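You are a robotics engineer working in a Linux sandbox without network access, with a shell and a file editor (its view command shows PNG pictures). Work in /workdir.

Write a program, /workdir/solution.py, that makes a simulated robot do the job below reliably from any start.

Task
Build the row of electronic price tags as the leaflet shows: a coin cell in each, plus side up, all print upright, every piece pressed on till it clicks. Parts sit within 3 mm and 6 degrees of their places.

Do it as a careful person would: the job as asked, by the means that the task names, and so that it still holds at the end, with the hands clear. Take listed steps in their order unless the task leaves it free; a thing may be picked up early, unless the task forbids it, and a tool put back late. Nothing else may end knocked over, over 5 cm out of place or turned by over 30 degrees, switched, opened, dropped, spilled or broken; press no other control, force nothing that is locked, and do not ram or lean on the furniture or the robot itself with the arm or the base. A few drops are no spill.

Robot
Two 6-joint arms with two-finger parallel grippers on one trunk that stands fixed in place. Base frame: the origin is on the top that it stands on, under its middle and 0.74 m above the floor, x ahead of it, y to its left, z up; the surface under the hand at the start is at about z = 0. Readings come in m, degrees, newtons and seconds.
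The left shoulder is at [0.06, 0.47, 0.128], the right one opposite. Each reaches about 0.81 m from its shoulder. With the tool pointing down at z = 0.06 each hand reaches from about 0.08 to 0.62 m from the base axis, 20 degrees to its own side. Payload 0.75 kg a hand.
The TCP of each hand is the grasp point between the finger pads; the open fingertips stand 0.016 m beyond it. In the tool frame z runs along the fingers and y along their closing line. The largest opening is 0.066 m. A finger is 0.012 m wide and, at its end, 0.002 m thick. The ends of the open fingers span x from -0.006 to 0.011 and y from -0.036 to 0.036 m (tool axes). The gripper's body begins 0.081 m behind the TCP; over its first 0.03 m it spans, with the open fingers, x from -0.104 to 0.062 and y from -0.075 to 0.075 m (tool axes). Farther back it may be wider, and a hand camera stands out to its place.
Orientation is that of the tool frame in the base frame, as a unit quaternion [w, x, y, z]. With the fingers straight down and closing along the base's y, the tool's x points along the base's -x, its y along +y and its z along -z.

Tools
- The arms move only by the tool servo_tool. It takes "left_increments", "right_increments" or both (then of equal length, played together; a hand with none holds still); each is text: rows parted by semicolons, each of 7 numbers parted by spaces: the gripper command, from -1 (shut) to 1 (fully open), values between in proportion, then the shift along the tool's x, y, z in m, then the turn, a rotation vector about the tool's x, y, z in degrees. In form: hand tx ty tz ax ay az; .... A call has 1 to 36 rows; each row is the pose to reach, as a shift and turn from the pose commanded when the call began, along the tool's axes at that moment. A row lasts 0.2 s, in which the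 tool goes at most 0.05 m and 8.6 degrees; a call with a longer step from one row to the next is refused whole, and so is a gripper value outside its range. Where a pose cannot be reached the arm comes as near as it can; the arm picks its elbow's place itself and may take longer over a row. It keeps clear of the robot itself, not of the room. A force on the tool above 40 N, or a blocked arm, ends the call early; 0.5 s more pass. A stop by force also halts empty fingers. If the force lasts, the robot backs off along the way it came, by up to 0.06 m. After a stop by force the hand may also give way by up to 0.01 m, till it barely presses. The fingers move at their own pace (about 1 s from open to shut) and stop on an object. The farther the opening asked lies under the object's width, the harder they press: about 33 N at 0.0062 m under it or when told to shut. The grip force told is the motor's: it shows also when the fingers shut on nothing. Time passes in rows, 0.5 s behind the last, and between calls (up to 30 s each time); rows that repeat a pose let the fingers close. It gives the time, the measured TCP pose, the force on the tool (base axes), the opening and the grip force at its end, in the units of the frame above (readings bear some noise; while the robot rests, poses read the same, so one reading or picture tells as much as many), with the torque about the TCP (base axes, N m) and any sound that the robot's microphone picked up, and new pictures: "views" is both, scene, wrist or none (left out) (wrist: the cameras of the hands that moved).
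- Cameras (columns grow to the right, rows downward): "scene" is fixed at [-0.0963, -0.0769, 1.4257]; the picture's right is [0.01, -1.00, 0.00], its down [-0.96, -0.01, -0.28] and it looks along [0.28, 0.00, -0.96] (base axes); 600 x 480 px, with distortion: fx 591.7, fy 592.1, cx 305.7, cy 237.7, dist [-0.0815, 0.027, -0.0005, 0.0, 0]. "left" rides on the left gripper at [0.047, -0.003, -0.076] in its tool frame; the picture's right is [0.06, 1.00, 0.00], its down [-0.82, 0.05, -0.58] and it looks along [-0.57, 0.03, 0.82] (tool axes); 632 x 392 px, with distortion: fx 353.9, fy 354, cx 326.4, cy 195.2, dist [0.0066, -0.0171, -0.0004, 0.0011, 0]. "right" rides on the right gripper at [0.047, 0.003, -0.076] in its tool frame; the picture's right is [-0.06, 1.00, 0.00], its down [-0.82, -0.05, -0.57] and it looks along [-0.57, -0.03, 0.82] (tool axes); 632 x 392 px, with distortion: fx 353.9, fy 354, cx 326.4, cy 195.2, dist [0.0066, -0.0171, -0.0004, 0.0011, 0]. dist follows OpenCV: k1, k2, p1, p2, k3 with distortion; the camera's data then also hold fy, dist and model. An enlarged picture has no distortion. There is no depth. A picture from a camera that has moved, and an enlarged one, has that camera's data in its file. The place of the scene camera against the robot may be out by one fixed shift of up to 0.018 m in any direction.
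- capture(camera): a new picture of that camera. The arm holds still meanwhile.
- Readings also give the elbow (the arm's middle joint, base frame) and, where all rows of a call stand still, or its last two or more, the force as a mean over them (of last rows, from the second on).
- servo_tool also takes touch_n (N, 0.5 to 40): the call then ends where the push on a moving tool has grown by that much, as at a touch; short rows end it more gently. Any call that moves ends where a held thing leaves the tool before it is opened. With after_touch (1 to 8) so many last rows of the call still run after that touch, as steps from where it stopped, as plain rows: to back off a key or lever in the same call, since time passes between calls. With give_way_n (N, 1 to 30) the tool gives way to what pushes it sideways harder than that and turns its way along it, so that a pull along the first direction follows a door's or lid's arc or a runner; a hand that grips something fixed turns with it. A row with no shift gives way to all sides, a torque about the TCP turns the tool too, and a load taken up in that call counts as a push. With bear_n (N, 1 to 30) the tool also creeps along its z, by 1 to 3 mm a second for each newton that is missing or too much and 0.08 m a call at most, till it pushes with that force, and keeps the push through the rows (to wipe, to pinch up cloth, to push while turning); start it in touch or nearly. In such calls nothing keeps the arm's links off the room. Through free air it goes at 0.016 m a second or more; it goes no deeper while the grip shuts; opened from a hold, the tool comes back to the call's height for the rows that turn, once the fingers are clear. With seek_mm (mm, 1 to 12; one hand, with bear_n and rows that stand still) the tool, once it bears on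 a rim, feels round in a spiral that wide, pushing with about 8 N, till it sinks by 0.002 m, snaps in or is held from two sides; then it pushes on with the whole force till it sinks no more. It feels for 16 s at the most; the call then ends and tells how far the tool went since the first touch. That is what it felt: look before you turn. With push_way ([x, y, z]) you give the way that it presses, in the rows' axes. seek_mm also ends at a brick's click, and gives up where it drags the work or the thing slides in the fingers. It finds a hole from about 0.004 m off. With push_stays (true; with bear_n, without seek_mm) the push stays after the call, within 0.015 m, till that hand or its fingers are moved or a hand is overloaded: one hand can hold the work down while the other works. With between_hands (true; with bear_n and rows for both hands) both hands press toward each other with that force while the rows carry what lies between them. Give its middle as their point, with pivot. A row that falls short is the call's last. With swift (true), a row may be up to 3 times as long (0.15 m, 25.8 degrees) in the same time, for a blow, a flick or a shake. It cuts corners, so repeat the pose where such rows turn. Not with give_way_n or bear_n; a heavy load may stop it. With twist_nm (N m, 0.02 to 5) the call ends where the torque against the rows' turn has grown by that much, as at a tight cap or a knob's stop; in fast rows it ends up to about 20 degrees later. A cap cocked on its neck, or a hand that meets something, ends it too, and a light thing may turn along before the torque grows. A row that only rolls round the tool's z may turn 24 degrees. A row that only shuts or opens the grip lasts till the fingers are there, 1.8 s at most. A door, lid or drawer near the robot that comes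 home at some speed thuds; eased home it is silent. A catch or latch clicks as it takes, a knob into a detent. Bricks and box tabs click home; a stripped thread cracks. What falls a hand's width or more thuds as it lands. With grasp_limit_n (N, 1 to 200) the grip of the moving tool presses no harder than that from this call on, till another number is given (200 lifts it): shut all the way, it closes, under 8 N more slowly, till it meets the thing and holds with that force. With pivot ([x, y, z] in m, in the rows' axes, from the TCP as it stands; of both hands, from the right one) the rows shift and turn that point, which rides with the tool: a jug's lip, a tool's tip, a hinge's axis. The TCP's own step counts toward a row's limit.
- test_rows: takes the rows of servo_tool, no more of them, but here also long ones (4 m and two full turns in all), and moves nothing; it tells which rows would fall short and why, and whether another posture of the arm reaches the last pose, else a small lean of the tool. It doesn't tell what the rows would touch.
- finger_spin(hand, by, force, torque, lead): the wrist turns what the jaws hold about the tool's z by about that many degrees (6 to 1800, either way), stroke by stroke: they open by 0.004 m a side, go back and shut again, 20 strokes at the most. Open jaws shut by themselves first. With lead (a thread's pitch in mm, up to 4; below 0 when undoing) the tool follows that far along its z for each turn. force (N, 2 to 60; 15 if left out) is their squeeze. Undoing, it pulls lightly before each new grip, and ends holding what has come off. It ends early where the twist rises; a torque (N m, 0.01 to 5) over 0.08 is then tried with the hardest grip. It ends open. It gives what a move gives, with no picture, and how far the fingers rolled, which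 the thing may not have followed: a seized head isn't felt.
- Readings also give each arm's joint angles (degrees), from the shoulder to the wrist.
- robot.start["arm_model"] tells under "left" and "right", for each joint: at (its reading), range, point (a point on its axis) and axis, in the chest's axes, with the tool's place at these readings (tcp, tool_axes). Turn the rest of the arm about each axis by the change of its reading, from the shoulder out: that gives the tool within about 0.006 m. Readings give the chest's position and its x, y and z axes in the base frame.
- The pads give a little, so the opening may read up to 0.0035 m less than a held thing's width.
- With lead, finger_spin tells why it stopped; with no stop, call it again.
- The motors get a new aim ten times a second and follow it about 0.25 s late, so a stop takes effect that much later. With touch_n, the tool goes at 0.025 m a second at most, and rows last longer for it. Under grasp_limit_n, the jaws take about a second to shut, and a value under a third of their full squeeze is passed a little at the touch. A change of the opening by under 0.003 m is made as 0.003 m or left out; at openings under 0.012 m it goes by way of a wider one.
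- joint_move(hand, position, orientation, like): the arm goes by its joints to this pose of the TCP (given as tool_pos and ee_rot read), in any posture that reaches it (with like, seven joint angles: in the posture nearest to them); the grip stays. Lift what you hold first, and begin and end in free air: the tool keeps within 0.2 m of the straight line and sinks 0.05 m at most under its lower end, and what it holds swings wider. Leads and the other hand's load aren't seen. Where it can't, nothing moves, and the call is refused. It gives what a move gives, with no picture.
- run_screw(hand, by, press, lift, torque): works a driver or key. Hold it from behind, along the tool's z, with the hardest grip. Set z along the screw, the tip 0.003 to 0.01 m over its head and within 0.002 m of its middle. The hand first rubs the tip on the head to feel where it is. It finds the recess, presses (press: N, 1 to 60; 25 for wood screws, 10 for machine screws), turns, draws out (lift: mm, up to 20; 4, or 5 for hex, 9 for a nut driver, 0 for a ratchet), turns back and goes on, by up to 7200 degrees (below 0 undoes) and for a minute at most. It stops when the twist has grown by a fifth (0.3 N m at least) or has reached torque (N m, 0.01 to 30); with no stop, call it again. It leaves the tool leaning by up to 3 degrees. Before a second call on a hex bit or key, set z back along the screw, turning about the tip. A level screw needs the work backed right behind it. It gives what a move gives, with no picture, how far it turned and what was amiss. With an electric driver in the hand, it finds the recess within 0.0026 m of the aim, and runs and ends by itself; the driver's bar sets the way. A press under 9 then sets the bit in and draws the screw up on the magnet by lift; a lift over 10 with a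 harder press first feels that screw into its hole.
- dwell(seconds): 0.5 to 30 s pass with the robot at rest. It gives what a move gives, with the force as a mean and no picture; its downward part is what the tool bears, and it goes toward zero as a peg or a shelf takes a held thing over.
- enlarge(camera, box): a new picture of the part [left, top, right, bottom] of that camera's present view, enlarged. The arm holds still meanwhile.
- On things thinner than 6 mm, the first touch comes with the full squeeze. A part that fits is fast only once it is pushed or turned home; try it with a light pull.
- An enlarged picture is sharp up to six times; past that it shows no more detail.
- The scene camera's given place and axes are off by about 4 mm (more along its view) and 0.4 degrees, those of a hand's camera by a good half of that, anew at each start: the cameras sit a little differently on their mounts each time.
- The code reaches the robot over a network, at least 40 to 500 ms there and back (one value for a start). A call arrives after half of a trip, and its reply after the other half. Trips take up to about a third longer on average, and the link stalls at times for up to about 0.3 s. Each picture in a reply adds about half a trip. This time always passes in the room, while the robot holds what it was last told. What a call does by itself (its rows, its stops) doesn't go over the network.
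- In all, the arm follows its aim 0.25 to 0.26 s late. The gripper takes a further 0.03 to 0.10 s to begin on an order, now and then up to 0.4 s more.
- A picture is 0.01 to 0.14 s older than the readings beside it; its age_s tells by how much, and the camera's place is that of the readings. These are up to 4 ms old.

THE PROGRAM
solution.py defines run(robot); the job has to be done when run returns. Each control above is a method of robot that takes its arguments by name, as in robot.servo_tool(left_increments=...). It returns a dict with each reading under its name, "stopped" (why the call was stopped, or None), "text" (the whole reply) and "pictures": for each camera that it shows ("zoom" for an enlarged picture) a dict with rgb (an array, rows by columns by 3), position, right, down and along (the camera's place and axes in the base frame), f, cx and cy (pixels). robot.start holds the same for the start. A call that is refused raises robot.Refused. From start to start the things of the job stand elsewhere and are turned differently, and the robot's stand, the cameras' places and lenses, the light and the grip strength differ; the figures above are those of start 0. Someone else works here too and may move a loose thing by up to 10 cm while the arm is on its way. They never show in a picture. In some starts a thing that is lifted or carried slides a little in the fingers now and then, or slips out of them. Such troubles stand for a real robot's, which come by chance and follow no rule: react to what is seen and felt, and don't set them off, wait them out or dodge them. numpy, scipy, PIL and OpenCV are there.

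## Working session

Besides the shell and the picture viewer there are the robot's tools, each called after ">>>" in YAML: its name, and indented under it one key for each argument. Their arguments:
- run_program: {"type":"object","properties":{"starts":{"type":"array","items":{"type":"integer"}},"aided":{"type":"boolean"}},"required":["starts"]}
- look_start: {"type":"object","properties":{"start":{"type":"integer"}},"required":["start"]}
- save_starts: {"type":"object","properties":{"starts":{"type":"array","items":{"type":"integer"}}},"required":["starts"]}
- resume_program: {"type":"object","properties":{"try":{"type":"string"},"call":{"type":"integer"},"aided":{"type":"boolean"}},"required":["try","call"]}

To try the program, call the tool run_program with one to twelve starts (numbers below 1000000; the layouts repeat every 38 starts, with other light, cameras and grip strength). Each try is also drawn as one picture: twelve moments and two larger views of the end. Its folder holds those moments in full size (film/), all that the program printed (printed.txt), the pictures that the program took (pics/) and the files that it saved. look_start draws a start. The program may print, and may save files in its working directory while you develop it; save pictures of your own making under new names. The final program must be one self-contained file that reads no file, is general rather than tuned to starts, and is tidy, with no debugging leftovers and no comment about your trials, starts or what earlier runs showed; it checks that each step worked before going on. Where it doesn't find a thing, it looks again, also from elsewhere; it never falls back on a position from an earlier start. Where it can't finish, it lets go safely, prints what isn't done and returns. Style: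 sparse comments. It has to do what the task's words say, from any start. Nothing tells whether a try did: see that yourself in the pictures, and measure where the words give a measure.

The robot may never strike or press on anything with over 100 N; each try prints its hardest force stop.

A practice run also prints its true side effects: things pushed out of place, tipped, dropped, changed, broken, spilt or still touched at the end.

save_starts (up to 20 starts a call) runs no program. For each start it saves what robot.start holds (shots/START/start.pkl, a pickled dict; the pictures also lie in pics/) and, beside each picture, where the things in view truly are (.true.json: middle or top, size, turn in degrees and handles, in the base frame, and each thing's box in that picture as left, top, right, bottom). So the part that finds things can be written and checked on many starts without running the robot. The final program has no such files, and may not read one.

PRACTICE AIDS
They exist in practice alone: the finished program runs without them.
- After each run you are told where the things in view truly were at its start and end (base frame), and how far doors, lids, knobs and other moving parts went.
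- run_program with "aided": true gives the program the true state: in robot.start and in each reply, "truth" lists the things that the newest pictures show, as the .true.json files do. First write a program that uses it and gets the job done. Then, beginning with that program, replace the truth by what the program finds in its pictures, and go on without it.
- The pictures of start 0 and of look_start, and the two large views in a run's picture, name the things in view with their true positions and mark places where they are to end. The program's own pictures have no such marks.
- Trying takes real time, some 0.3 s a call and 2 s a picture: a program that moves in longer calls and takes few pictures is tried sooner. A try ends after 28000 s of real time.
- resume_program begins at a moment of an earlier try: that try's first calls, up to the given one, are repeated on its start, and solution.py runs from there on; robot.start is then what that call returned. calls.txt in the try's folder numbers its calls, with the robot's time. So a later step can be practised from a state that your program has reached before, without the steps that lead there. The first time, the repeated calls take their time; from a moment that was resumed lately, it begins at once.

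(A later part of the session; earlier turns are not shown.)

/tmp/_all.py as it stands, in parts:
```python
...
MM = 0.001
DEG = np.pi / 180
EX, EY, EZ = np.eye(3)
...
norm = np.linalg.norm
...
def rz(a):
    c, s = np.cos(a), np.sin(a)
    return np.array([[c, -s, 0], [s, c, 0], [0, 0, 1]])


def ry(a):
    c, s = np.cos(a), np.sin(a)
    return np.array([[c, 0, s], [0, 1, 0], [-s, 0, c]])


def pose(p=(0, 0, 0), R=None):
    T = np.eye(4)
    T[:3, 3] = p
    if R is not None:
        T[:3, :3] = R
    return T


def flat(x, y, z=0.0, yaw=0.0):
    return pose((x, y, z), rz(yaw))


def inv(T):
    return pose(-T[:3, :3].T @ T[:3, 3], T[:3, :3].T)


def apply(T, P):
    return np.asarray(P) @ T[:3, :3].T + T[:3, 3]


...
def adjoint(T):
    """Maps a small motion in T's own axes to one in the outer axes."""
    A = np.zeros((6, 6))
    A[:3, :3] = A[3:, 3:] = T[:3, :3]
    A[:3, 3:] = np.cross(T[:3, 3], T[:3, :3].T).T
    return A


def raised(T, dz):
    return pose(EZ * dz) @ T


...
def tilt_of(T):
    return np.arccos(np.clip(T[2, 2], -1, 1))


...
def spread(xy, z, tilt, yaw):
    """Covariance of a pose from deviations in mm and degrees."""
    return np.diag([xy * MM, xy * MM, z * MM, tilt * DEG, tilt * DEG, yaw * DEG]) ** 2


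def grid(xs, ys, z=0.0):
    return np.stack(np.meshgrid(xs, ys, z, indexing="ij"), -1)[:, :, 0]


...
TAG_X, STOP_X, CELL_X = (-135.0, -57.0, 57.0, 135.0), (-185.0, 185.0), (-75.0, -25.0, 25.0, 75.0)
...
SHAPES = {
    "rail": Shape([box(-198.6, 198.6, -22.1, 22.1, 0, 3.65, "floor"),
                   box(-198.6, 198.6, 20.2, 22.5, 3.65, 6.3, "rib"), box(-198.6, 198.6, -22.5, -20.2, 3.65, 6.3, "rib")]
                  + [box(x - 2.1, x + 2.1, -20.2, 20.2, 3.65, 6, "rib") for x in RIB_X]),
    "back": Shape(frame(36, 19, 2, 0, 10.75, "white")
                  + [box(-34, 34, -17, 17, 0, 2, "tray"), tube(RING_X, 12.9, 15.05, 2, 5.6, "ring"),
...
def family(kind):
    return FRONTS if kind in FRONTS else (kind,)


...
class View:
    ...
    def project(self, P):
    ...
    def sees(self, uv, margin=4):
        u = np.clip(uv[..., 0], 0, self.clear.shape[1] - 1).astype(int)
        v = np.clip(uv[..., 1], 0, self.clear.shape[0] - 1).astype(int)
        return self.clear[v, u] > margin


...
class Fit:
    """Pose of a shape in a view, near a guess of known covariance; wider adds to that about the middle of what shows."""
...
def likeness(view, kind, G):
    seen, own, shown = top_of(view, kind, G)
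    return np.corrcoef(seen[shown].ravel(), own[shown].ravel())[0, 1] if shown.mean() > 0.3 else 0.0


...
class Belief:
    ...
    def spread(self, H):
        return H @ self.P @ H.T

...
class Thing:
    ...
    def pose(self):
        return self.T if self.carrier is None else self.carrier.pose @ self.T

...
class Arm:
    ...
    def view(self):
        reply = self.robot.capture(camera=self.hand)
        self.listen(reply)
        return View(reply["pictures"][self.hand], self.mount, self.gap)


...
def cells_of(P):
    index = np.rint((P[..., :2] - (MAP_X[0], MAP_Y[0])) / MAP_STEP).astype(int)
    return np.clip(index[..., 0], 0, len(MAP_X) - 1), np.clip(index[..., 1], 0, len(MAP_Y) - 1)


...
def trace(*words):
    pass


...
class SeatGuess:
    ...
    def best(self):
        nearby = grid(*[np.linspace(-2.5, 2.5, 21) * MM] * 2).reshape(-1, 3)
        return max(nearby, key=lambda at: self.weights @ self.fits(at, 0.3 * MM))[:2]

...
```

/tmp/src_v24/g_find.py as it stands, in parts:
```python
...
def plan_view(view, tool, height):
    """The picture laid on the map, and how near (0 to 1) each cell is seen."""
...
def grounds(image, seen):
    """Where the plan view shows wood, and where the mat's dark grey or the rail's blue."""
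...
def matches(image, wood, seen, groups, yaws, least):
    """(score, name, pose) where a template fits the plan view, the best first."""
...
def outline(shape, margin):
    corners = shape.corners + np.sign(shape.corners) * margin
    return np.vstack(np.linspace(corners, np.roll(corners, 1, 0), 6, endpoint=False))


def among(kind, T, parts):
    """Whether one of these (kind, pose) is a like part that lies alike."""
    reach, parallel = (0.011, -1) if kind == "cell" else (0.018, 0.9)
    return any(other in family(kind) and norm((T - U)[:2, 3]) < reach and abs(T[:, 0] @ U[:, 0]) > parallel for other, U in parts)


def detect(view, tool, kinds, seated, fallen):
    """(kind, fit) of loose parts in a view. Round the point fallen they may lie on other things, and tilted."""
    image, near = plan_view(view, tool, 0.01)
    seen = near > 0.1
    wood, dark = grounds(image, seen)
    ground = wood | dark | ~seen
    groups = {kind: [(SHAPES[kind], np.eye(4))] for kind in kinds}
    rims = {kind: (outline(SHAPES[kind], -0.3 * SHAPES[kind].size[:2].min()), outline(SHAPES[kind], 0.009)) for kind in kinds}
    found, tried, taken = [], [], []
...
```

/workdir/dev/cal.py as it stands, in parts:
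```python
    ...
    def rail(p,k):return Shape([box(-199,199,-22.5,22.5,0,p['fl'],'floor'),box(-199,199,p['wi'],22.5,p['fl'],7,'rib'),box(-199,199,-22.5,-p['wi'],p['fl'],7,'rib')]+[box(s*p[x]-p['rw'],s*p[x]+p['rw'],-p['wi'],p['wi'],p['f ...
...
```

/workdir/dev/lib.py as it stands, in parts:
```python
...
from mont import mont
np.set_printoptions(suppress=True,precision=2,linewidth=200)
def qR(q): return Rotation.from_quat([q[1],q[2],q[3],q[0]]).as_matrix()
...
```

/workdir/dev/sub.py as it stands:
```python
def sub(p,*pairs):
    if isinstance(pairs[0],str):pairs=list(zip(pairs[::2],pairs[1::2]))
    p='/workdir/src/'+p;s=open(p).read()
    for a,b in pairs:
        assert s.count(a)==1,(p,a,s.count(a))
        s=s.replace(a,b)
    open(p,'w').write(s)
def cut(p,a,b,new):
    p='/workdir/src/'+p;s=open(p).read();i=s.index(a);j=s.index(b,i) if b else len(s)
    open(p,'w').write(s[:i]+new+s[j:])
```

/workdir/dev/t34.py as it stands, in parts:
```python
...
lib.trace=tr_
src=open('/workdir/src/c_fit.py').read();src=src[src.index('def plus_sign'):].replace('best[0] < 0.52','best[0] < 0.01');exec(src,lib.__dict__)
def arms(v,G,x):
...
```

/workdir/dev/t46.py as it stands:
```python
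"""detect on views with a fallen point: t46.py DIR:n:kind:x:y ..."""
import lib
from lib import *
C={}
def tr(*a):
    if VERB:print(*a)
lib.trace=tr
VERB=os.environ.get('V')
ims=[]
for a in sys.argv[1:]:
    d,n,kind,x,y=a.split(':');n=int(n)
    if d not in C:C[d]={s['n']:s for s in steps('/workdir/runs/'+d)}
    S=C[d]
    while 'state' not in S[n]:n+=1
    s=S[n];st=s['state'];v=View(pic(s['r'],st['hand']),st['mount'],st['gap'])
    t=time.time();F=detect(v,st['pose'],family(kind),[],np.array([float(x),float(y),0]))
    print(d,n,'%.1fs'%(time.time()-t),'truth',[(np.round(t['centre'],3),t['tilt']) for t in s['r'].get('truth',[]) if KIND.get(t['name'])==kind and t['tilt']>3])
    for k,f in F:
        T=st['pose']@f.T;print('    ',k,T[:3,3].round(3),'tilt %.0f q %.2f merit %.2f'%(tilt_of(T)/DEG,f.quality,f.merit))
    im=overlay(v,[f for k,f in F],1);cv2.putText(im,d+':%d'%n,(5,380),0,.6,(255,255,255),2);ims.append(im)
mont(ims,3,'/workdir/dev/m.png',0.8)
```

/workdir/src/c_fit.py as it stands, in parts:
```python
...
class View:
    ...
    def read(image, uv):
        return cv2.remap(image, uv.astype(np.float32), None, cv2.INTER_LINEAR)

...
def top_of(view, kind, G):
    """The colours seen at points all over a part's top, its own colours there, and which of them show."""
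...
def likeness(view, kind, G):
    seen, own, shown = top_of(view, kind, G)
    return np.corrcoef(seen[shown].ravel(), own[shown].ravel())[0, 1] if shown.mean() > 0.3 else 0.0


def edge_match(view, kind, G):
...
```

```bash
cd /workdir/dev; V=1 python3 t46.py 029_start27:334:cell:.271:-.076 029_start27:338:cell:.271:-.076 029_start27:341:cell:.271:-.076 029_start27:344:cell:.271:-.076 028_start23:247:cell:.366:-.057 028_start23:250:cell:.366:-.057 028_start23:253:cell:.366:-.057 029_start30:180:back:.194:.002 029_start30:186:back:.194:.002 2>&1 | cut -c1-150; grep -n "cell" ../runs/028_start23/printed.txt | tail -5 | cut -c1-200; tail -5 ../runs/028_start23/log.txt
```

```text
     try cell [ 0.4  -0.13] 0.55 0.65 0.08 62
     try cell [ 0.34 -0.18] 0.51 0.39 0.17 66
     try cell [ 0.27 -0.1 ] 0.5 0.47 0.37 81
     try cell [ 0.43 -0.06] 0.49 0.55 0.32 56
     try cell [ 0.28 -0.03] 0.49 0.22 0.32 74
     try cell [ 0.53 -0.15] 0.49 0.72 -0.02 32
     try cell [ 0.39 -0.16] 0.47 0.48 0.25 60
     try cell [ 0.32 -0.17] 0.43 0.49 0.25 75
     try cell [ 0.41 -0.08] 0.43 0.71 0.22 59
     try cell [ 0.36 -0.06] 0.41 0.44 0.12 81
029_start27 334 1.4s truth [(array([ 0.27, -0.09,  0.01]), 29)]
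     try cell [ 0.32 -0.17] 0.57 0.42 0.26 52
     try cell [ 0.26 -0.14] 0.49 0.93 0.59 55
     try cell [0.26 0.03] 0.43 0.33 0.26 84
     try cell [ 0.41 -0.05] 0.4 0.33 0.1 69
029_start27 338 0.8s truth [(array([ 0.27, -0.09,  0.01]), 29)]
     cell [ 0.27 -0.13  0.01] tilt 2 q 0.93 merit 1.52
     try cell [ 0.34 -0.18] 0.57 0.39 0.22 51
     try cell [ 0.23 -0.22] 0.55 0.73 0.21 51
     try cell [ 0.38 -0.15] 0.54 0.63 0.05 52
     try cell [0.28 0.03] 0.52 0.37 0.19 83
     try cell [ 0.28 -0.14] 0.48 0.89 0.69 65
     try cell [ 0.22 -0.19] 0.48 0.63 -0.04 46
     try cell [ 0.36 -0.07] 0.47 0.44 0.1 54
     try cell [ 0.32 -0.16] 0.46 0.52 0.28 60
     try cell [ 0.39 -0.11] 0.44 0.65 0.06 48
     try cell [ 0.43 -0.11] 0.43 0.63 0.2 46
     try cell [ 0.41 -0.13] 0.41 0.69 0.06 59
029_start27 341 1.5s truth [(array([ 0.27, -0.09,  0.01]), 29)]
     cell [ 0.27 -0.13  0.01] tilt 5 q 0.89 merit 1.58
     try cell [0.29 0.1 ] 0.81 0.24 0.25 54
     try cell [0.1  0.16] 0.67 0.13 0.27 38
     try cell [ 0.31 -0.33] 0.56 0.86 0.26 28
     try cell [ 0.37 -0.16] 0.55 0.69 0.21 45
     try cell [ 0.36 -0.33] 0.54 0.59 0.22 32
     try cell [ 0.32 -0.17] 0.49 0.34 0.36 44
     try cell [0.43 0.03] 0.48 0.88 0.28 51
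     try cell [ 0.26 -0.14] 0.48 0.93 0.38 41
     try cell [ 0.55 -0.1 ] 0.47 0.54 0.12 39
     try cell [ 0.33 -0.33] 0.47 0.74 0.19 27
     try cell [ 0.38 -0.13] 0.41 0.81 0.01 36
029_start27 344 1.5s truth [(array([ 0.27, -0.09,  0.01]), 29)]
     cell [ 0.27 -0.13  0.01] tilt 12 q 0.93 merit 1.31
     try cell [ 0.32 -0.1 ] 0.67 0.46 0.34 82
     try cell [ 0.36 -0.01] 0.52 0.28 0.25 65
     try cell [ 0.27 -0.04] 0.48 0.53 -0.01 62
     try cell [ 0.29 -0.04] 0.48 0.36 0.1 74
     try cell [ 0.42 -0.16] 0.45 0.49 -0.04 74
     try cell [ 0.36 -0.1 ] 0.41 0.59 0.08 73
028_start23 247 1.1s truth [(array([ 0.31, -0.11,  0.01]), 60)]
     try cell [ 0.41 -0.05] 0.69 0.47 -0.2 76
     try cell [0.4  0.02] 0.64 0.86 0.36 63
     try cell [0.29 0.06] 0.57 0.57 0.16 47
     try cell [ 0.39 -0.1 ] 0.55 0.73 0.06 81
     try cell [ 0.33 -0.09] 0.55 0.53 0.25 74
     try cell [ 0.41 -0.14] 0.55 0.58 0.04 79
028_start23 250 0.9s truth [(array([ 0.31, -0.11,  0.01]), 60)]
     cell [0.4  0.02 0.01] tilt 1 q 0.86 merit 1.21
     try cell [ 0.4  -0.05] 0.71 0.41 -0.37 70
     try cell [ 0.41 -0.24] 0.6 0.76 0.0 42
     try cell [ 0.42 -0.15] 0.58 0.51 0.15 49
     try cell [ 0.39 -0.15] 0.55 0.67 0.06 57
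     try cell [ 0.39 -0.18] 0.53 0.59 0.15 56
     try cell [ 0.38 -0.14] 0.53 0.68 0.06 53
     try cell [ 0.38 -0.11] 0.52 0.49 0.14 57
     try cell [ 0.39 -0.1 ] 0.51 0.52 0.08 54
     try cell [ 0.42 -0.19] 0.45 0.67 0.19 43
     try cell [ 0.42 -0.1 ] 0.45 0.77 0.26 52
     try cell [ 0.33 -0.09] 0.44 0.47 0.2 74
     try cell [ 0.29 -0.03] 0.42 0.39 0.25 82
     try cell [ 0.34 -0.09] 0.42 0.42 0.28 64
028_start23 253 1.6s truth [(array([ 0.31, -0.11,  0.01]), 60)]
     try back [0.25 0.  ] 0.7 0.27 0.17 450
     try back [ 0.26 -0.03] 0.65 0.26 0.42 448
     try back [ 0.26 -0.08] 0.64 0.26 0.21 399
     try back [ 0.26 -0.06] 0.61 0.25 0.15 435
     try back [0.31 0.03] 0.56 0.24 0.43 384
     try back [ 0.26 -0.09] 0.5 0.14 0.35 413
     try back [0.25 0.  ] 0.5 0.24 0.2 480
     try back [0.3  0.04] 0.49 0.21 0.3 424
     try back [0.3  0.03] 0.48 0.15 0.12 370
     try back [0.25 0.  ] 0.46 0.27 0.31 516
     try back [0.31 0.02] 0.44 0.17 0.17 401
     try back [ 0.25 -0.03] 0.44 0.2 0.43 444
     try back [ 0.26 -0.07] 0.43 0.21 -0.01 423
     try back [0.31 0.03] 0.43 0.27 0.48 342
029_start30 180 1.9s truth [(array([0.3 , 0.05, 0.02]), 20)]
     try back [0.25 0.  ] 0.68 0.35 0.22 258
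     try back [ 0.26 -0.05] 0.62 0.31 0.29 252
     try back [ 0.26 -0.08] 0.61 0.45 0.08 248
     try back [ 0.4  -0.15] 0.59 0.25 0.25 165
     try back [0.29 0.04] 0.58 0.33 0.33 210
     try back [0.37 0.11] 0.58 0.23 0.45 310
     try back [0.4 0.1] 0.57 0.42 0.43 251
     try back [ 0.36 -0.1 ] 0.53 0.21 0.34 214
     try back [ 0.16 -0.21] 0.52 0.4 0.18 176
     try back [ 0.39 -0.16] 0.5 0.52 0.48 176
     try back [ 0.37 -0.13] 0.5 0.38 0.32 180
     try back [0.25 0.01] 0.49 0.15 0.22 318
     try back [0.28 0.06] 0.48 0.4 0.57 267
     try back [ 0.17 -0.2 ] 0.48 0.42 0.25 166
     try back [0.41 0.14] 0.47 0.21 0.35 303
     try back [ 0.15 -0.19] 0.47 0.33 0.29 166
     try back [ 0.37 -0.13] 0.47 0.19 0.34 208
     try back [0.37 0.13] 0.47 0.15 0.34 348
     try back [0.4 0.1] 0.47 0.31 0.4 264
     try back [ 0.18 -0.21] 0.46 0.35 0.3 167
     try back [0.41 0.11] 0.46 0.26 0.32 252
     try back [ 0.18 -0.21] 0.46 0.21 0.3 174
     try back [ 0.17 -0.21] 0.46 0.36 0.2 194
     try back [ 0.37 -0.12] 0.45 0.28 0.27 167
     try back [ 0.16 -0.19] 0.44 0.21 0.17 208
     try back [0.27 0.04] 0.43 0.29 0.3 246
     try back [ 0.37 -0.14] 0.42 0.21 0.19 201
     try back [ 0.17 -0.23] 0.41 0.29 0.26 140
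     try back [ 0.26 -0.05] 0.41 0.2 0.29 257
     try back [ 0.39 -0.16] 0.41 0.67 0.54 108
     try back [0.4  0.13] 0.41 0.33 0.34 326
029_start30 186 3.5s truth [(array([0.3 , 0.05, 0.02]), 20)]
     back [ 0.4  -0.16 -0.  ] tilt 1 q 0.67 merit 1.21
1:Stopped: a part or the rail can't be found. Not fitted: cell, orange, green, red, black, flag, stop, stop
 464 1055 p174    plus 0.44
 464 1055 p174 SIGN None
 467 1060 p175    see rail 0.9 1654 [ 0.1  0.2 -0.1 -0.1  0.1 -0.1] 0
 467 1060 p175    plus 0.44
 467 1060 p175 SIGN None
```

View /workdir/dev/m.png

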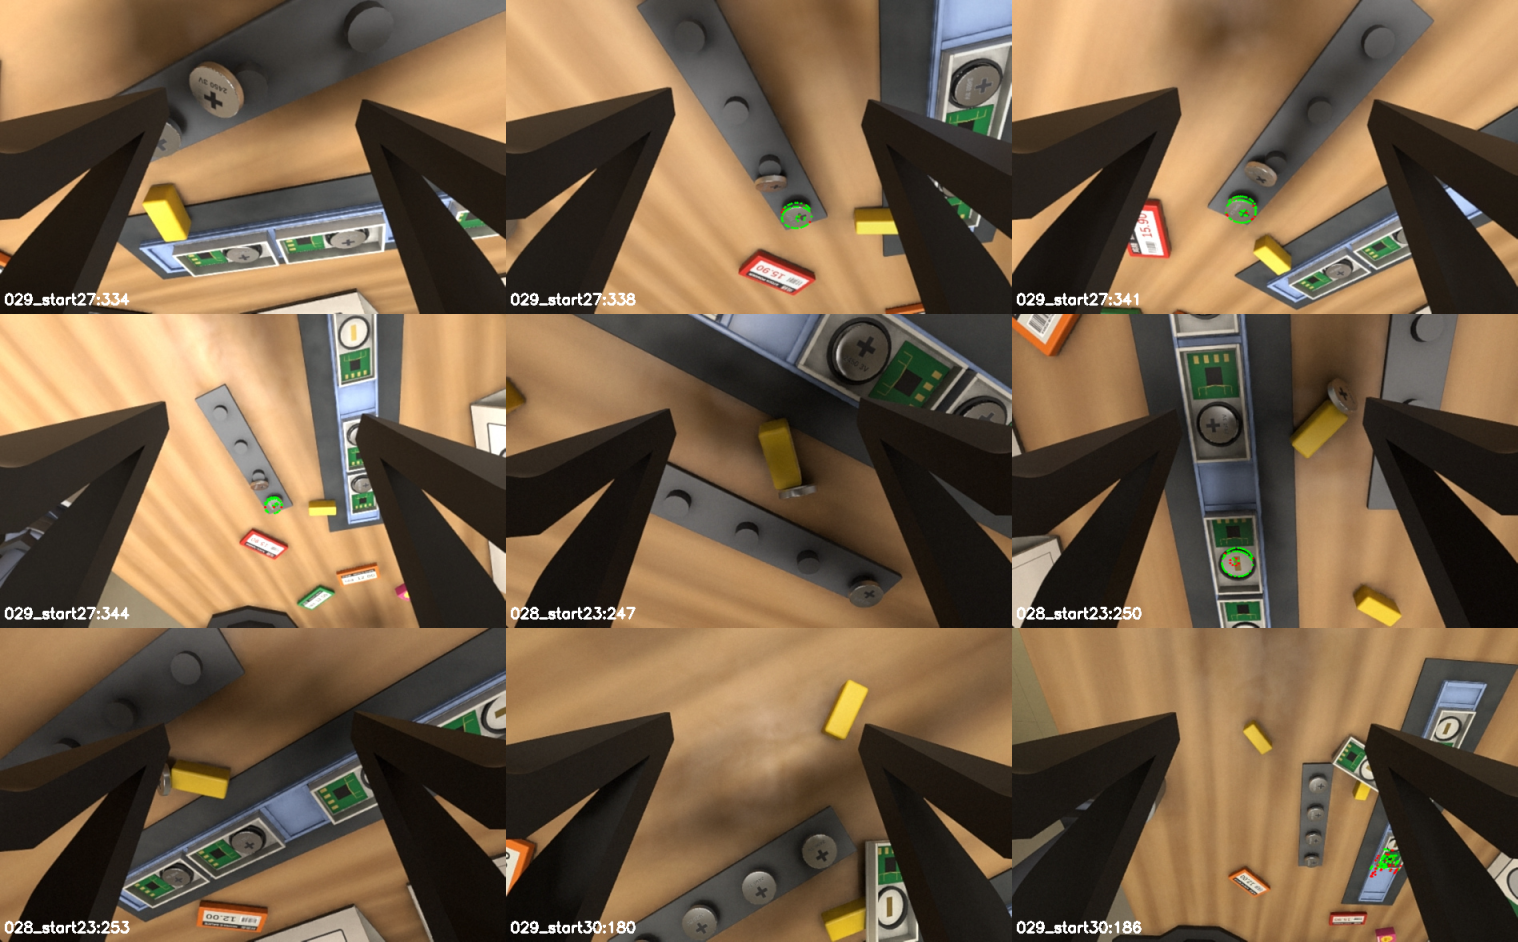

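```bash
cd /workdir/dev; cp -r ../src /tmp/src_v25; cat > _e.py <<'E'
from sub import *
cut('g_find.py','def detect(',None,'''def lookalikes(view, tool, kinds, fallen):
    """(kind, pose, whether it is near the point fallen) for each place that has a part's colours."""
    image, near = plan_view(view, tool, 0.01)
    seen = near > 0.1
    wood, dark = grounds(image, seen)
    ground = wood | dark | ~seen
    groups = {kind: [(SHAPES[kind], np.eye(4))] for kind in kinds}
    rims = {kind: (outline(SHAPES[kind], -0.3 * SHAPES[kind].size[:2].min()), outline(SHAPES[kind], 0.009)) for kind in kinds}
    for _, kind, T in matches(image, wood, seen, groups, np.arange(12) * 15 * DEG, 0.55 if fallen is None else 0.4):
        anyhow = fallen is not None and norm(T[:2, 3] - fallen[:2]) < 0.11
        inner, outer = (cells_of(apply(T, rim)) for rim in rims[kind])
        if wood[inner].mean() <= 0.35 and (anyhow or ground[inner].mean() <= 0.8 and ground[outer].mean() >= 0.75):
            yield kind, raised(T, 0.01 - 0.8 * SHAPES[kind].size[2]), anyhow


def discs(view, tool, point):
    """Poses round the point at which a cell's outline shows best. A leaning cell may mirror any colour."""
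    shade = np.log(view.sharp + 8)
    slope = cv2.Sobel(shade, -1, 1, 0) + 1j * cv2.Sobel(shade, -1, 0, 1)
    grain = (slope ** 2).sum(2) / ((np.abs(slope) ** 2).sum(2) + 0.1) * (view.clear > 3)
    centres = point * (1, 1, 0) + grid(*[np.arange(-0.1, 0.1, 1.5 * MM)] * 2, 0.014).reshape(-1, 3)
    centres = centres[view.sees(view.project(apply(inv(tool), centres)), 8)]
    middle, *moved = (view.project(apply(inv(tool), centres + step)) @ (1, 1j) for step in np.vstack([0 * EZ, np.eye(3) * MM]))
    slopes, ring = (np.array(moved) - middle).T, np.array([12 * rz(a)[:, 0] for a in np.arange(24) * 15 * DEG])
    turns = [rz(a) @ ry(tilt * DEG) for tilt, n in ((0, 1), (28, 10), (44, 14), (60, 16)) for a in np.arange(n) * 2 * np.pi / n]
    scores = []
    for R in turns:
        rim = slopes @ R @ ring.T
        along, at = np.roll(rim, 6, axis=1), middle[:, None] + rim + (0.5 + 0.5j)
        seen = grain[np.clip(at.imag, 0, len(grain) - 1).astype(int), np.clip(at.real, 0, len(grain.T) - 1).astype(int)]
        faces = (apply(tool, view.mount[:3, 3]) - centres) @ R[:, 2] > 0.45 * norm(apply(tool, view.mount[:3, 3]) - centres, axis=1)
        scores.append(-(seen * along.conj() / along).real.mean(1) * faces)
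    scores = np.array(scores)
    for _ in range(10 if len(centres) else 0):
        turn, k = np.unravel_index(scores.argmax(), scores.shape)
        if scores[turn, k] > 0.4:
            trace("      disc", centres[k].round(3), round(scores[turn, k], 2), round(tilt_of(turns[turn]) / DEG))
            yield "cell", pose(centres[k], turns[turn]) @ pose(-4.8 * MM * EZ), True
        scores[np.ix_(np.array(turns)[:, :, 2] @ turns[turn][:, 2] > 0.75, norm(centres - centres[k], axis=1) < 0.012)] = 0


def detect(view, tool, kinds, seated, fallen):
    """(kind, fit) of loose parts in a view. Round the point fallen they may lie on other things, and tilted."""
    found, tried, taken = [], [], []
    leaning = list(discs(view, tool, fallen)) if fallen is not None and "cell" in kinds else []
    for kind, T, anyhow in leaning + list(lookalikes(view, tool, kinds, fallen)):
        if len(tried) > 30 or any(norm((T[:3, 3] - p)[:2]) < 0.028 for p in taken) or among(kind, T, tried) and not tilt_of(T):
            continue
        tried.append((kind, T))
        G = inv(tool) @ T
        ray = apply(inv(G), view.mount[:3, 3])
        cov = spread(2, 1, 12 if anyhow else 3, 20 if kind == "cell" else 6)
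        cov[:3, :3] += np.outer(ray, ray) * ((0.012 if anyhow else 0.008) / norm(ray)) ** 2
        turns = [flat(0, 0, 0, a) for a in np.linspace(0, 2 * np.pi, {"stop": 1, "cell": 6}.get(kind, 2), endpoint=False)]
        fits = [Fit(view, SHAPES[kind], G @ turn, adjoint(turn).T @ cov @ adjoint(turn)) for turn in turns]
        alike, kind, fit = max(((likeness(view, k, fit.T), k, fit) for k in family(kind) for fit in fits), key=lambda c: c[0] + c[2].quality)
        trace("     try", kind, T[:3, 3].round(3), round(tilt_of(T) / DEG), round(fit.quality, 2), round(alike, 2), fit.count, round(tilt_of(tool @ fit.T) / DEG))
        if among(kind, tool @ fit.T, seated):
            continue
        if fit.quality > 0.8 and fit.count > 25 and alike > (0.75 if kind != "cell" else 0.3 if anyhow else 0.55) or kind == "back" and fit.quality > 0.6:
            fit.merit, fit.anyhow = alike + fit.quality, anyhow
            found.append((kind, fit))
            taken.append(apply(tool, fit.T[:3, 3]))
    return found
''')
E
python3 _e.py; sed -i 's/np.set_printoptions(suppress=True,precision=2/np.set_printoptions(suppress=True,precision=3/' lib.py; V=1 python3 t46.py 029_start27:334:cell:.271:-.076 029_start27:338:cell:.271:-.076 029_start27:341:cell:.271:-.076 029_start27:344:cell:.271:-.076 029_start27:347:cell:.271:-.076 028_start23:247:cell:.366:-.057 028_start23:250:cell:.366:-.057 028_start23:253:cell:.366:-.057  028_start23:256:cell:.366:-.057 2>&1 | cut -c1-150 | awk '!/try/ || $(NF-3)>0.7'
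```

```text
      disc [ 0.266 -0.09   0.014] 0.68 28
      disc [ 0.264 -0.089  0.014] 0.59 60
      disc [ 0.33  -0.172  0.014] 0.51 44
      disc [ 0.314 -0.159  0.014] 0.47 44
      disc [ 0.311 -0.156  0.014] 0.45 60
      disc [ 0.336 -0.149  0.014] 0.44 28
      disc [ 0.363 -0.167  0.014] 0.44 0
      disc [ 0.353 -0.084  0.014] 0.41 28
      disc [ 0.369 -0.131  0.014] 0.4 0
     try cell [ 0.266 -0.088  0.01 ] 28 0.93 0.72 82 30
     try cell [ 0.363 -0.167  0.009] 0 0.76 0.2 55 12
     try cell [ 0.406 -0.081  0.006] 0 0.72 0.29 54 3
029_start27 334 2.4s truth [(array([ 0.265, -0.088,  0.013]), 29)]
     cell [ 0.267 -0.089  0.009] tilt 30 q 0.93 merit 1.64
      disc [ 0.27  -0.129  0.014] 0.71 0
      disc [ 0.273 -0.125  0.014] 0.59 60
      disc [ 0.27  -0.083  0.014] 0.57 28
      disc [ 0.275 -0.125  0.014] 0.56 44
      disc [ 0.204 -0.168  0.014] 0.52 44
      disc [ 0.273 -0.117  0.014] 0.49 0
      disc [ 0.273 -0.074  0.014] 0.48 28
      disc [ 0.27  -0.083  0.014] 0.48 60
      disc [ 0.324 -0.152  0.014] 0.47 28
      disc [ 0.213 -0.176  0.014] 0.46 28
     try cell [ 0.27  -0.129  0.009] 0 0.89 0.76 63 3
     try cell [ 0.201 -0.167  0.011] 44 0.97 0.24 34 54
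     try cell [ 0.214 -0.178  0.01 ] 28 0.8 0.02 51 15
029_start27 338 1.9s truth [(array([ 0.265, -0.088,  0.013]), 29)]
     cell [ 0.27  -0.132  0.008] tilt 3 q 0.89 merit 1.65
      disc [ 0.273 -0.128  0.014] 0.64 28
      disc [ 0.266 -0.086  0.014] 0.6 28
      disc [ 0.273 -0.125  0.014] 0.57 44
      disc [ 0.314 -0.156  0.014] 0.52 60
      disc [ 0.333 -0.173  0.014] 0.51 28
      disc [0.273 0.024 0.014] 0.5 60
      disc [ 0.321 -0.167  0.014] 0.47 28
      disc [ 0.315 -0.156  0.014] 0.47 28
      disc [ 0.269 -0.116  0.014] 0.46 0
      disc [ 0.27  -0.081  0.014] 0.46 28
     try cell [ 0.275 -0.128  0.01 ] 28 0.94 0.66 63 10
     try cell [ 0.266 -0.084  0.01 ] 28 0.74 0.38 65 27
     try cell [ 0.314 -0.161  0.012] 60 0.72 0.16 60 54
     try cell [ 0.229 -0.223  0.006] 0 0.76 0.24 51 4
029_start27 341 2.3s truth [(array([ 0.265, -0.088,  0.013]), 29)]
     cell [ 0.274 -0.131  0.009] tilt 10 q 0.94 merit 1.60
      disc [ 0.269 -0.129  0.014] 0.71 28
      disc [ 0.269 -0.129  0.014] 0.67 60
      disc [ 0.272 -0.128  0.014] 0.64 28
      disc [ 0.27  -0.083  0.014] 0.62 28
      disc [ 0.267 -0.075  0.014] 0.6 28
      disc [ 0.275 -0.119  0.014] 0.56 28
      disc [ 0.27  -0.089  0.014] 0.55 28
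      disc [ 0.275 -0.075  0.014] 0.49 28
      disc [ 0.213 -0.176  0.014] 0.48 28
      disc [ 0.213 -0.174  0.014] 0.47 60
     try cell [ 0.267 -0.131  0.01 ] 28 0.91 0.41 34 19
     try cell [ 0.269 -0.085  0.01 ] 28 0.84 0.1 38 27
     try cell [ 0.266 -0.073  0.01 ] 28 0.78 0.37 37 34
     try cell [ 0.268 -0.088  0.01 ] 28 0.93 0.22 46 21
     try cell [ 0.277 -0.075  0.01 ] 28 0.81 0.09 37 39
     try cell [ 0.211 -0.177  0.01 ] 28 0.83 0.01 29 19
     try cell [ 0.213 -0.179  0.012] 60 0.76 0.11 38 53
     try cell [ 0.31  -0.33   0.006] 0 0.79 0.21 24 3
     try cell [0.427 0.033 0.006] 0 0.9 0.28 50 2
     try cell [ 0.375 -0.129  0.006] 0 0.72 0.04 40 1
029_start27 344 2.6s truth [(array([ 0.265, -0.088,  0.013]), 29)]
     cell [ 0.267 -0.132  0.009] tilt 19 q 0.91 merit 1.32
      disc [ 0.273 -0.128  0.014] 0.73 28
      disc [ 0.273 -0.129  0.014] 0.69 60
      disc [ 0.333 -0.172  0.014] 0.57 28
      disc [ 0.266 -0.087  0.014] 0.57 28
      disc [ 0.269 -0.128  0.014] 0.55 28
      disc [ 0.264 -0.084  0.014] 0.54 60
      disc [ 0.323 -0.165  0.014] 0.52 44
      disc [ 0.339 -0.17   0.014] 0.52 44
      disc [ 0.314 -0.158  0.014] 0.51 60
      disc [ 0.273 -0.072  0.014] 0.51 28
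     try cell [ 0.275 -0.128  0.01 ] 28 0.9 0.43 40 34
     try cell [ 0.335 -0.17   0.01 ] 28 0.71 0.22 28 26
     try cell [ 0.267 -0.086  0.01 ] 28 0.88 0.21 40 34
     try cell [ 0.314 -0.162  0.012] 60 0.74 0.27 35 56
     try cell [ 0.275 -0.071  0.01 ] 28 0.78 0.09 37 42
     try cell [ 0.407 -0.131  0.006] 0 0.71 0.12 35 2
     try cell [ 0.404 -0.168  0.006] 0 0.71 0.08 31 1
     try cell [0.446 0.119 0.006] 0 0.81 0.49 37 1
029_start27 347 3.0s truth [(array([ 0.265, -0.088,  0.013]), 29)]
     cell [ 0.278 -0.133  0.006] tilt 34 q 0.90 merit 1.33
      disc [ 0.403 -0.097  0.014] 0.8 44
      disc [ 0.403 -0.097  0.014] 0.75 0
      disc [ 0.398 -0.095  0.014] 0.65 44
      disc [ 0.4   -0.095  0.014] 0.61 44
      disc [ 0.409 -0.131  0.014] 0.57 28
      disc [ 0.338 -0.085  0.014] 0.56 44
      disc [ 0.41  -0.15   0.014] 0.54 28
      disc [ 0.329 -0.094  0.014] 0.54 60
      disc [ 0.338 -0.085  0.014] 0.52 60
      disc [ 0.275 -0.043  0.014] 0.52 28
     try cell [ 0.403 -0.1    0.011] 44 0.89 0.43 83 38
     try cell [ 0.409 -0.147  0.01 ] 28 0.79 0.13 47 49
028_start23 247 1.7s truth [(array([ 0.308, -0.109,  0.011]), 60)]
     cell [ 0.402 -0.096  0.014] tilt 38 q 0.89 merit 1.32
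      disc [0.398 0.019 0.014] 0.97 0
      disc [0.398 0.02  0.014] 0.93 60
      disc [ 0.4   -0.094  0.014] 0.92 28
      disc [0.4   0.017 0.014] 0.66 44
      disc [ 0.401 -0.1    0.014] 0.61 60
      disc [ 0.392 -0.011  0.014] 0.58 44
      disc [ 0.401 -0.097  0.014] 0.58 44
      disc [ 0.397 -0.098  0.014] 0.58 44
      disc [ 0.41  -0.011  0.014] 0.56 44
      disc [ 0.392 -0.016  0.014] 0.56 28
     try cell [0.398 0.019 0.009] 0 0.84 0.46 68 2
     try cell [ 0.401 -0.093  0.01 ] 28 0.99 0.38 67 19
028_start23 250 1.5s truth [(array([ 0.308, -0.109,  0.011]), 60)]
     cell [0.396 0.014 0.014] tilt 2 q 0.84 merit 1.29
     cell [ 0.401 -0.092  0.008] tilt 19 q 0.99 merit 1.37
      disc [ 0.401 -0.094  0.014] 0.88 0
      disc [ 0.4   -0.091  0.014] 0.72 60
      disc [ 0.401 -0.094  0.014] 0.7 44
      disc [ 0.332 -0.073  0.014] 0.6 28
      disc [ 0.4   -0.122  0.014] 0.59 28
      disc [ 0.398 -0.016  0.014] 0.56 44
      disc [ 0.398 -0.007  0.014] 0.55 28
      disc [ 0.397 -0.022  0.014] 0.54 44
      disc [ 0.403 -0.128  0.014] 0.53 44
      disc [ 0.379 -0.014  0.014] 0.5 28
     try cell [ 0.401 -0.094  0.009] 0 0.92 0.76 61 4
     try cell [ 0.33  -0.072  0.01 ] 28 0.82 0.32 55 45
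     try cell [ 0.4   -0.125  0.01 ] 28 0.79 0.25 71 36
     try cell [ 0.401 -0.016  0.011] 44 0.72 0.29 60 41
     try cell [ 0.397 -0.019  0.011] 44 0.72 0.29 58 52
     try cell [ 0.376 -0.014  0.01 ] 28 0.75 0.23 63 32
     try cell [ 0.414 -0.237  0.006] 0 0.8 -0.0 40 2
     try cell [ 0.418 -0.153  0.006] 0 0.79 0.25 38 29
     try cell [ 0.423 -0.189  0.006] 0 0.71 0.15 59 1
028_start23 253 2.3s truth [(array([ 0.308, -0.109,  0.011]), 60)]
     cell [ 0.403 -0.095  0.009] tilt 4 q 0.92 merit 1.68
     cell [ 0.329 -0.069  0.02 ] tilt 45 q 0.82 merit 1.14
      disc [0.397 0.02  0.014] 0.78 28
      disc [ 0.398 -0.097  0.014] 0.71 0
      disc [0.397 0.02  0.014] 0.69 60
      disc [ 0.4   -0.013  0.014] 0.67 0
      disc [ 0.317 -0.107  0.014] 0.67 44
      disc [ 0.398 -0.095  0.014] 0.67 60
      disc [ 0.317 -0.107  0.014] 0.65 44
      disc [ 0.395 -0.008  0.014] 0.65 44
      disc [ 0.4   -0.007  0.014] 0.64 60
      disc [ 0.4   -0.13   0.014] 0.61 44
     try cell [0.399 0.02  0.01 ] 28 0.85 0.18 48 33
     try cell [ 0.398 -0.097  0.009] 0 0.88 0.37 48 6
     try cell [0.399 0.023 0.012] 60 0.91 0.29 34 69
     try cell [ 0.4   -0.013  0.009] 0 0.78 0.31 40 14
     try cell [ 0.318 -0.111  0.011] 44 0.85 0.48 39 62
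     try cell [ 0.396 -0.005  0.011] 44 0.74 0.32 38 37
     try cell [ 0.403 -0.005  0.012] 60 0.86 0.28 37 52
     try cell [ 0.403 -0.131  0.011] 44 0.73 0.35 30 44
     try cell [ 0.414 -0.15   0.006] 0 0.74 0.15 39 3
     try cell [ 0.419 -0.112  0.006] 0 0.83 0.37 35 23
028_start23 256 2.8s truth [(array([ 0.308, -0.109,  0.011]), 60)]
     cell [ 0.395 -0.095  0.016] tilt 6 q 0.88 merit 1.25
     cell [ 0.318 -0.112  0.009] tilt 62 q 0.85 merit 1.33
     cell [ 0.418 -0.113  0.008] tilt 23 q 0.83 merit 1.20
```

View /workdir/dev/m.png

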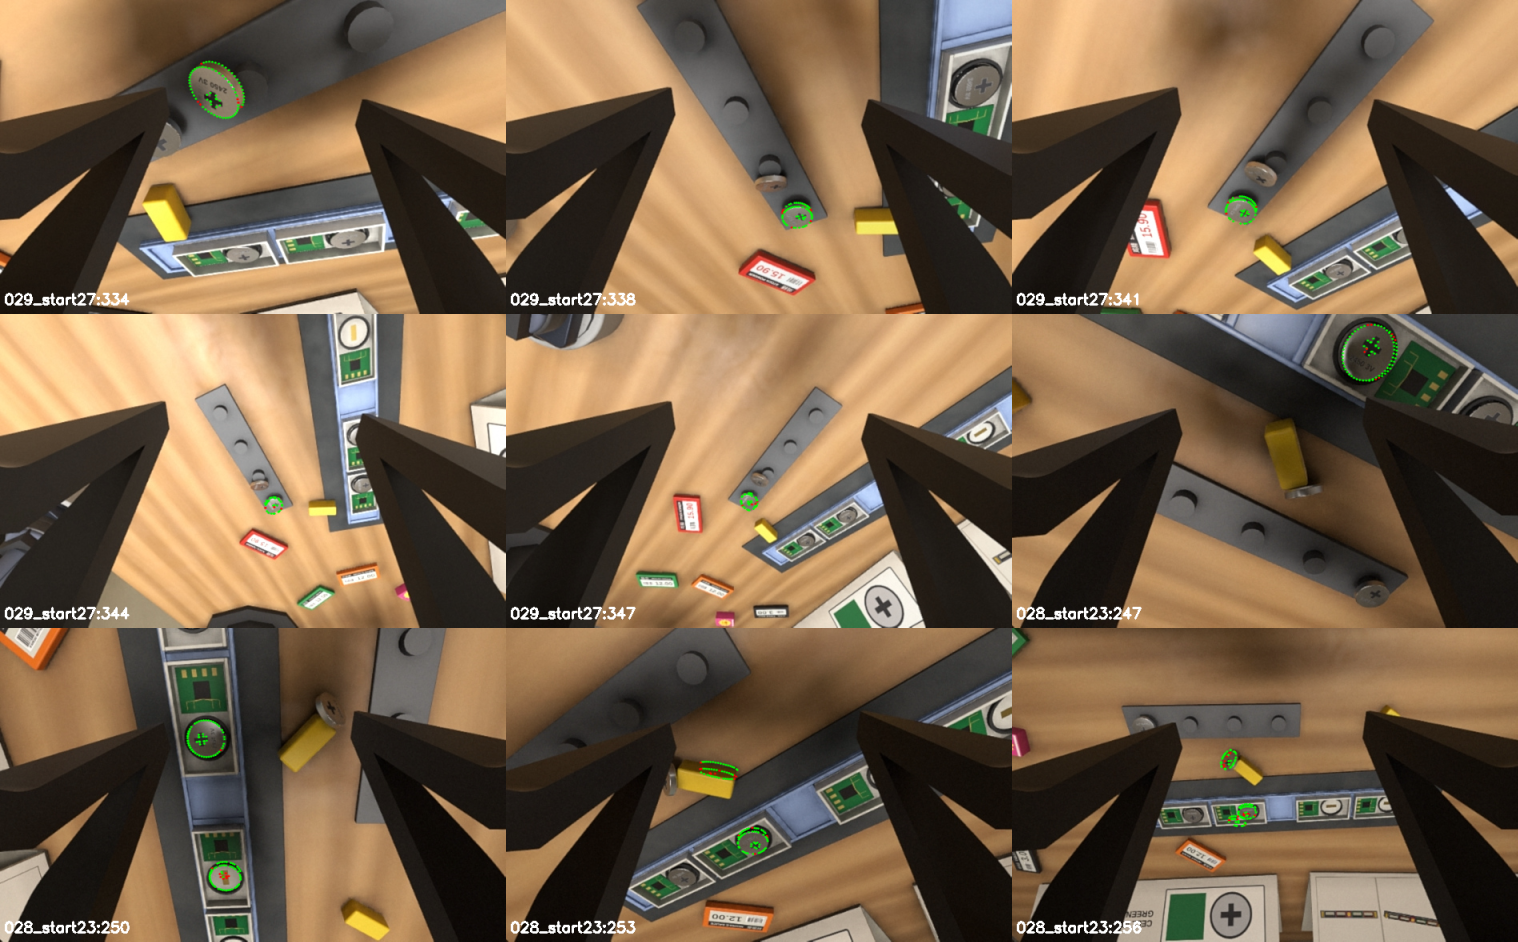

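```bash
cd /workdir/dev; cat > _e.py <<'E'
from sub import *
cut('g_find.py','def discs(',None,'''def discs(view, tool, centres):
    """Poses, at some of these centres, where a cell's outline shows best. A leaning cell may mirror any colour."""
    shade = np.log(view.sharp + 8)
    slope = cv2.Sobel(shade, -1, 1, 0) + 1j * cv2.Sobel(shade, -1, 0, 1)
    grain = (slope ** 2).sum(2) / ((np.abs(slope) ** 2).sum(2) + 0.1) * (view.clear > 3)
    middle, *moved = (view.project(apply(inv(tool), centres + step)) @ (1, 1j) for step in np.vstack([0 * EZ, np.eye(3) * MM]))
    slopes, ring = (np.array(moved) - middle).T, np.array([12 * rz(a)[:, 0] for a in np.arange(24) * 15 * DEG])
    rays = apply(tool, view.mount[:3, 3]) - centres
    turns = np.array([rz(a) @ ry(tilt * DEG) for tilt, n in ((0, 1), (28, 10), (44, 14), (60, 16)) for a in np.arange(n) * 2 * np.pi / n])
    scores = (turns[:, :, 2] @ rays.T > 0.5 * norm(rays, axis=1)) * 1.0
    for R, score in zip(turns, scores):
        rim = slopes @ R @ ring.T
        along, at = np.roll(rim, 6, axis=1), middle[:, None] + rim + (0.5 + 0.5j)
        seen = grain[np.clip(at.imag, 0, len(grain) - 1).astype(int), np.clip(at.real, 0, len(grain.T) - 1).astype(int)]
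        score *= -(seen * along.conj() / along).real.mean(1)
    for _ in range(12):
        turn, k = np.unravel_index(scores.argmax(), scores.shape)
        if scores[turn, k] > 0.45:
            trace("      disc", centres[k].round(3), round(scores[turn, k], 2), round(tilt_of(turns[turn]) / DEG))
            yield "cell", pose(centres[k], turns[turn]) @ pose(-4.8 * MM * EZ), True
        scores[np.ix_(turns[:, :, 2] @ turns[turn, :, 2] > 0.85, norm(centres - centres[k], axis=1) < 0.012)] = 0


def detect(view, tool, kinds, seated, fallen):
    """(kind, fit) of loose parts in a view. Round the point fallen they may lie on other things, and tilted."""
    found, tried, taken = [], [], []
    guesses = list(lookalikes(view, tool, kinds, fallen))
    if fallen is not None and "cell" in kinds:
        centres = fallen * (1, 1, 0) + grid(*[np.arange(-0.1, 0.1, 1.5 * MM)] * 2, 0.014).reshape(-1, 3)
        for kind, T in seated:
            centres = centres[(np.abs(apply(inv(T), centres)) > SHAPES[kind].size / 2)[:, :2].any(1)]
        guesses[:0] = discs(view, tool, centres) if len(centres) else []
    for kind, T, anyhow in guesses:
        if len(tried) > 30 or any(norm((T[:3, 3] - p)[:2]) < 0.028 for p in taken) or among(kind, T, tried) and not tilt_of(T):
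            continue
        tried.append((kind, T))
        G = inv(tool) @ T
        ray = apply(inv(G), view.mount[:3, 3])
        cov = spread(2, 1, 12 if anyhow else 3, 20 if kind == "cell" else 6)
        cov[:3, :3] += np.outer(ray, ray) * ((0.012 if anyhow else 0.008) / norm(ray)) ** 2
        turns = [flat(0, 0, 0, a) for a in np.linspace(0, 2 * np.pi, {"stop": 1, "cell": 6}.get(kind, 2), endpoint=False)]
        fits = [Fit(view, SHAPES[kind], G @ turn, adjoint(turn).T @ cov @ adjoint(turn)) for turn in turns]
        alike, kind, fit = max(((likeness(view, k, fit.T), k, fit) for k in family(kind) for fit in fits), key=lambda c: c[0] + c[2].quality)
        trace("     try", kind, T[:3, 3].round(3), round(tilt_of(T) / DEG), round(fit.quality, 2), round(alike, 2), fit.count, round(tilt_of(tool @ fit.T) / DEG))
        if among(kind, tool @ fit.T, seated):
            continue
        if fit.quality > 0.8 and fit.count > 25 and alike > (0.75 if kind != "cell" else 0.3 if anyhow else 0.55) or kind == "back" and fit.quality > 0.6:
            fit.merit, fit.anyhow = alike + fit.quality, anyhow
            found.append((kind, fit))
            taken += [apply(tool, fit.T[:3, 3])] * (kind != "cell")
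    return [(kind, fit) for kind, fit in found if not any(
        other.merit > fit.merit and norm((other.T - fit.T)[:3, 3]) < 0.02 for _, other in found)]
''')
sub('c_fit.py','''    seen, own, shown = top_of(view, kind, G)
    return np.corrcoef''','''    seen, own, shown = top_of(view, kind, G)
    if kind == "cell":
        seen, own = seen.mean(1), own.mean(1)
    return np.corrcoef''')
E
python3 _e.py
python3 - <<'E'
s=open('t46.py').read()
s=s.replace("F=detect(v,st['pose'],family(kind),[],","rail=[T for k,T,*_ in st['things'] if k=='rail'][0];seated=[('back',rail@flat(x*MM,0,.004)) for x in TAG_X]*(kind=='cell');seated+=[('cell',T@flat(-.012,0)) for k,T in seated];F=detect(v,st['pose'],family(kind),seated,")
open('t46.py','w').write(s)
E
V=1 python3 t46.py 029_start27:334:cell:.271:-.076 029_start27:338:cell:.271:-.076 029_start27:341:cell:.271:-.076 029_start27:344:cell:.271:-.076 029_start27:347:cell:.271:-.076 028_start23:247:cell:.366:-.057 028_start23:250:cell:.366:-.057 028_start23:253:cell:.366:-.057  028_start23:256:cell:.366:-.057 2>&1 | cut -c1-150 | awk '!/disc/ && (!/try/ || $(NF-3)>0.7 && $(NF-2)>0.3)'
```

```text
/tmp/_all.py:1001: RuntimeWarning: invalid value encountered in divide
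  score *= -(seen * along.conj() / along).real.mean(1)
     try cell [ 0.266 -0.088  0.01 ] 28 0.93 0.68 82 30
029_start27 334 2.5s truth [(array([ 0.265, -0.088,  0.013]), 29)]
     cell [ 0.267 -0.089  0.009] tilt 30 q 0.93 merit 1.61
     try cell [ 0.27  -0.129  0.009] 0 0.92 0.75 65 3
029_start27 338 2.4s truth [(array([ 0.265, -0.088,  0.013]), 29)]
     cell [ 0.269 -0.132  0.008] tilt 3 q 0.92 merit 1.67
     try cell [ 0.275 -0.128  0.01 ] 28 0.9 0.66 58 5
     try cell [ 0.274 -0.128  0.011] 44 0.79 0.34 61 45
     try cell [ 0.269 -0.086  0.01 ] 28 0.72 0.36 61 26
029_start27 341 2.8s truth [(array([ 0.265, -0.088,  0.013]), 29)]
     cell [ 0.274 -0.132  0.007] tilt 5 q 0.90 merit 1.56
     try cell [ 0.267 -0.131  0.01 ] 28 0.92 0.32 51 21
     try cell [ 0.273 -0.129  0.01 ] 28 0.78 0.39 36 27
029_start27 344 2.5s truth [(array([ 0.265, -0.088,  0.013]), 29)]
     cell [ 0.267 -0.133  0.008] tilt 21 q 0.92 merit 1.25
     try cell [ 0.275 -0.128  0.01 ] 28 0.88 0.33 40 25
     try cell [ 0.273 -0.134  0.012] 60 0.78 0.32 41 74
     try cell [ 0.271 -0.13   0.01 ] 28 0.82 0.31 38 17
     try cell [ 0.279 -0.129  0.012] 60 0.79 0.36 34 60
     try cell [0.446 0.119 0.006] 0 0.81 0.5 47 1
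029_start27 347 1.9s truth [(array([ 0.265, -0.088,  0.013]), 29)]
     cell [ 0.276 -0.132  0.007] tilt 25 q 0.88 merit 1.21
028_start23 247 2.0s truth [(array([ 0.308, -0.109,  0.011]), 60)]
     try cell [ 0.315 -0.109  0.012] 60 0.75 0.32 67 71
     try cell [ 0.321 -0.106  0.011] 44 0.71 0.43 72 49
     try cell [0.398 0.022 0.006] 0 0.78 0.41 59 2
028_start23 250 1.8s truth [(array([ 0.308, -0.109,  0.011]), 60)]
028_start23 253 2.3s truth [(array([ 0.308, -0.109,  0.011]), 60)]
     try cell [ 0.32  -0.106  0.011] 44 0.77 0.55 43 55
     try cell [0.398 0.019 0.006] 0 0.93 0.48 57 6
     try cell [ 0.388 -0.102  0.006] 0 0.88 0.4 34 20
028_start23 256 3.7s truth [(array([ 0.308, -0.109,  0.011]), 60)]
     cell [ 0.385 -0.098  0.016] tilt 20 q 0.88 merit 1.28
```

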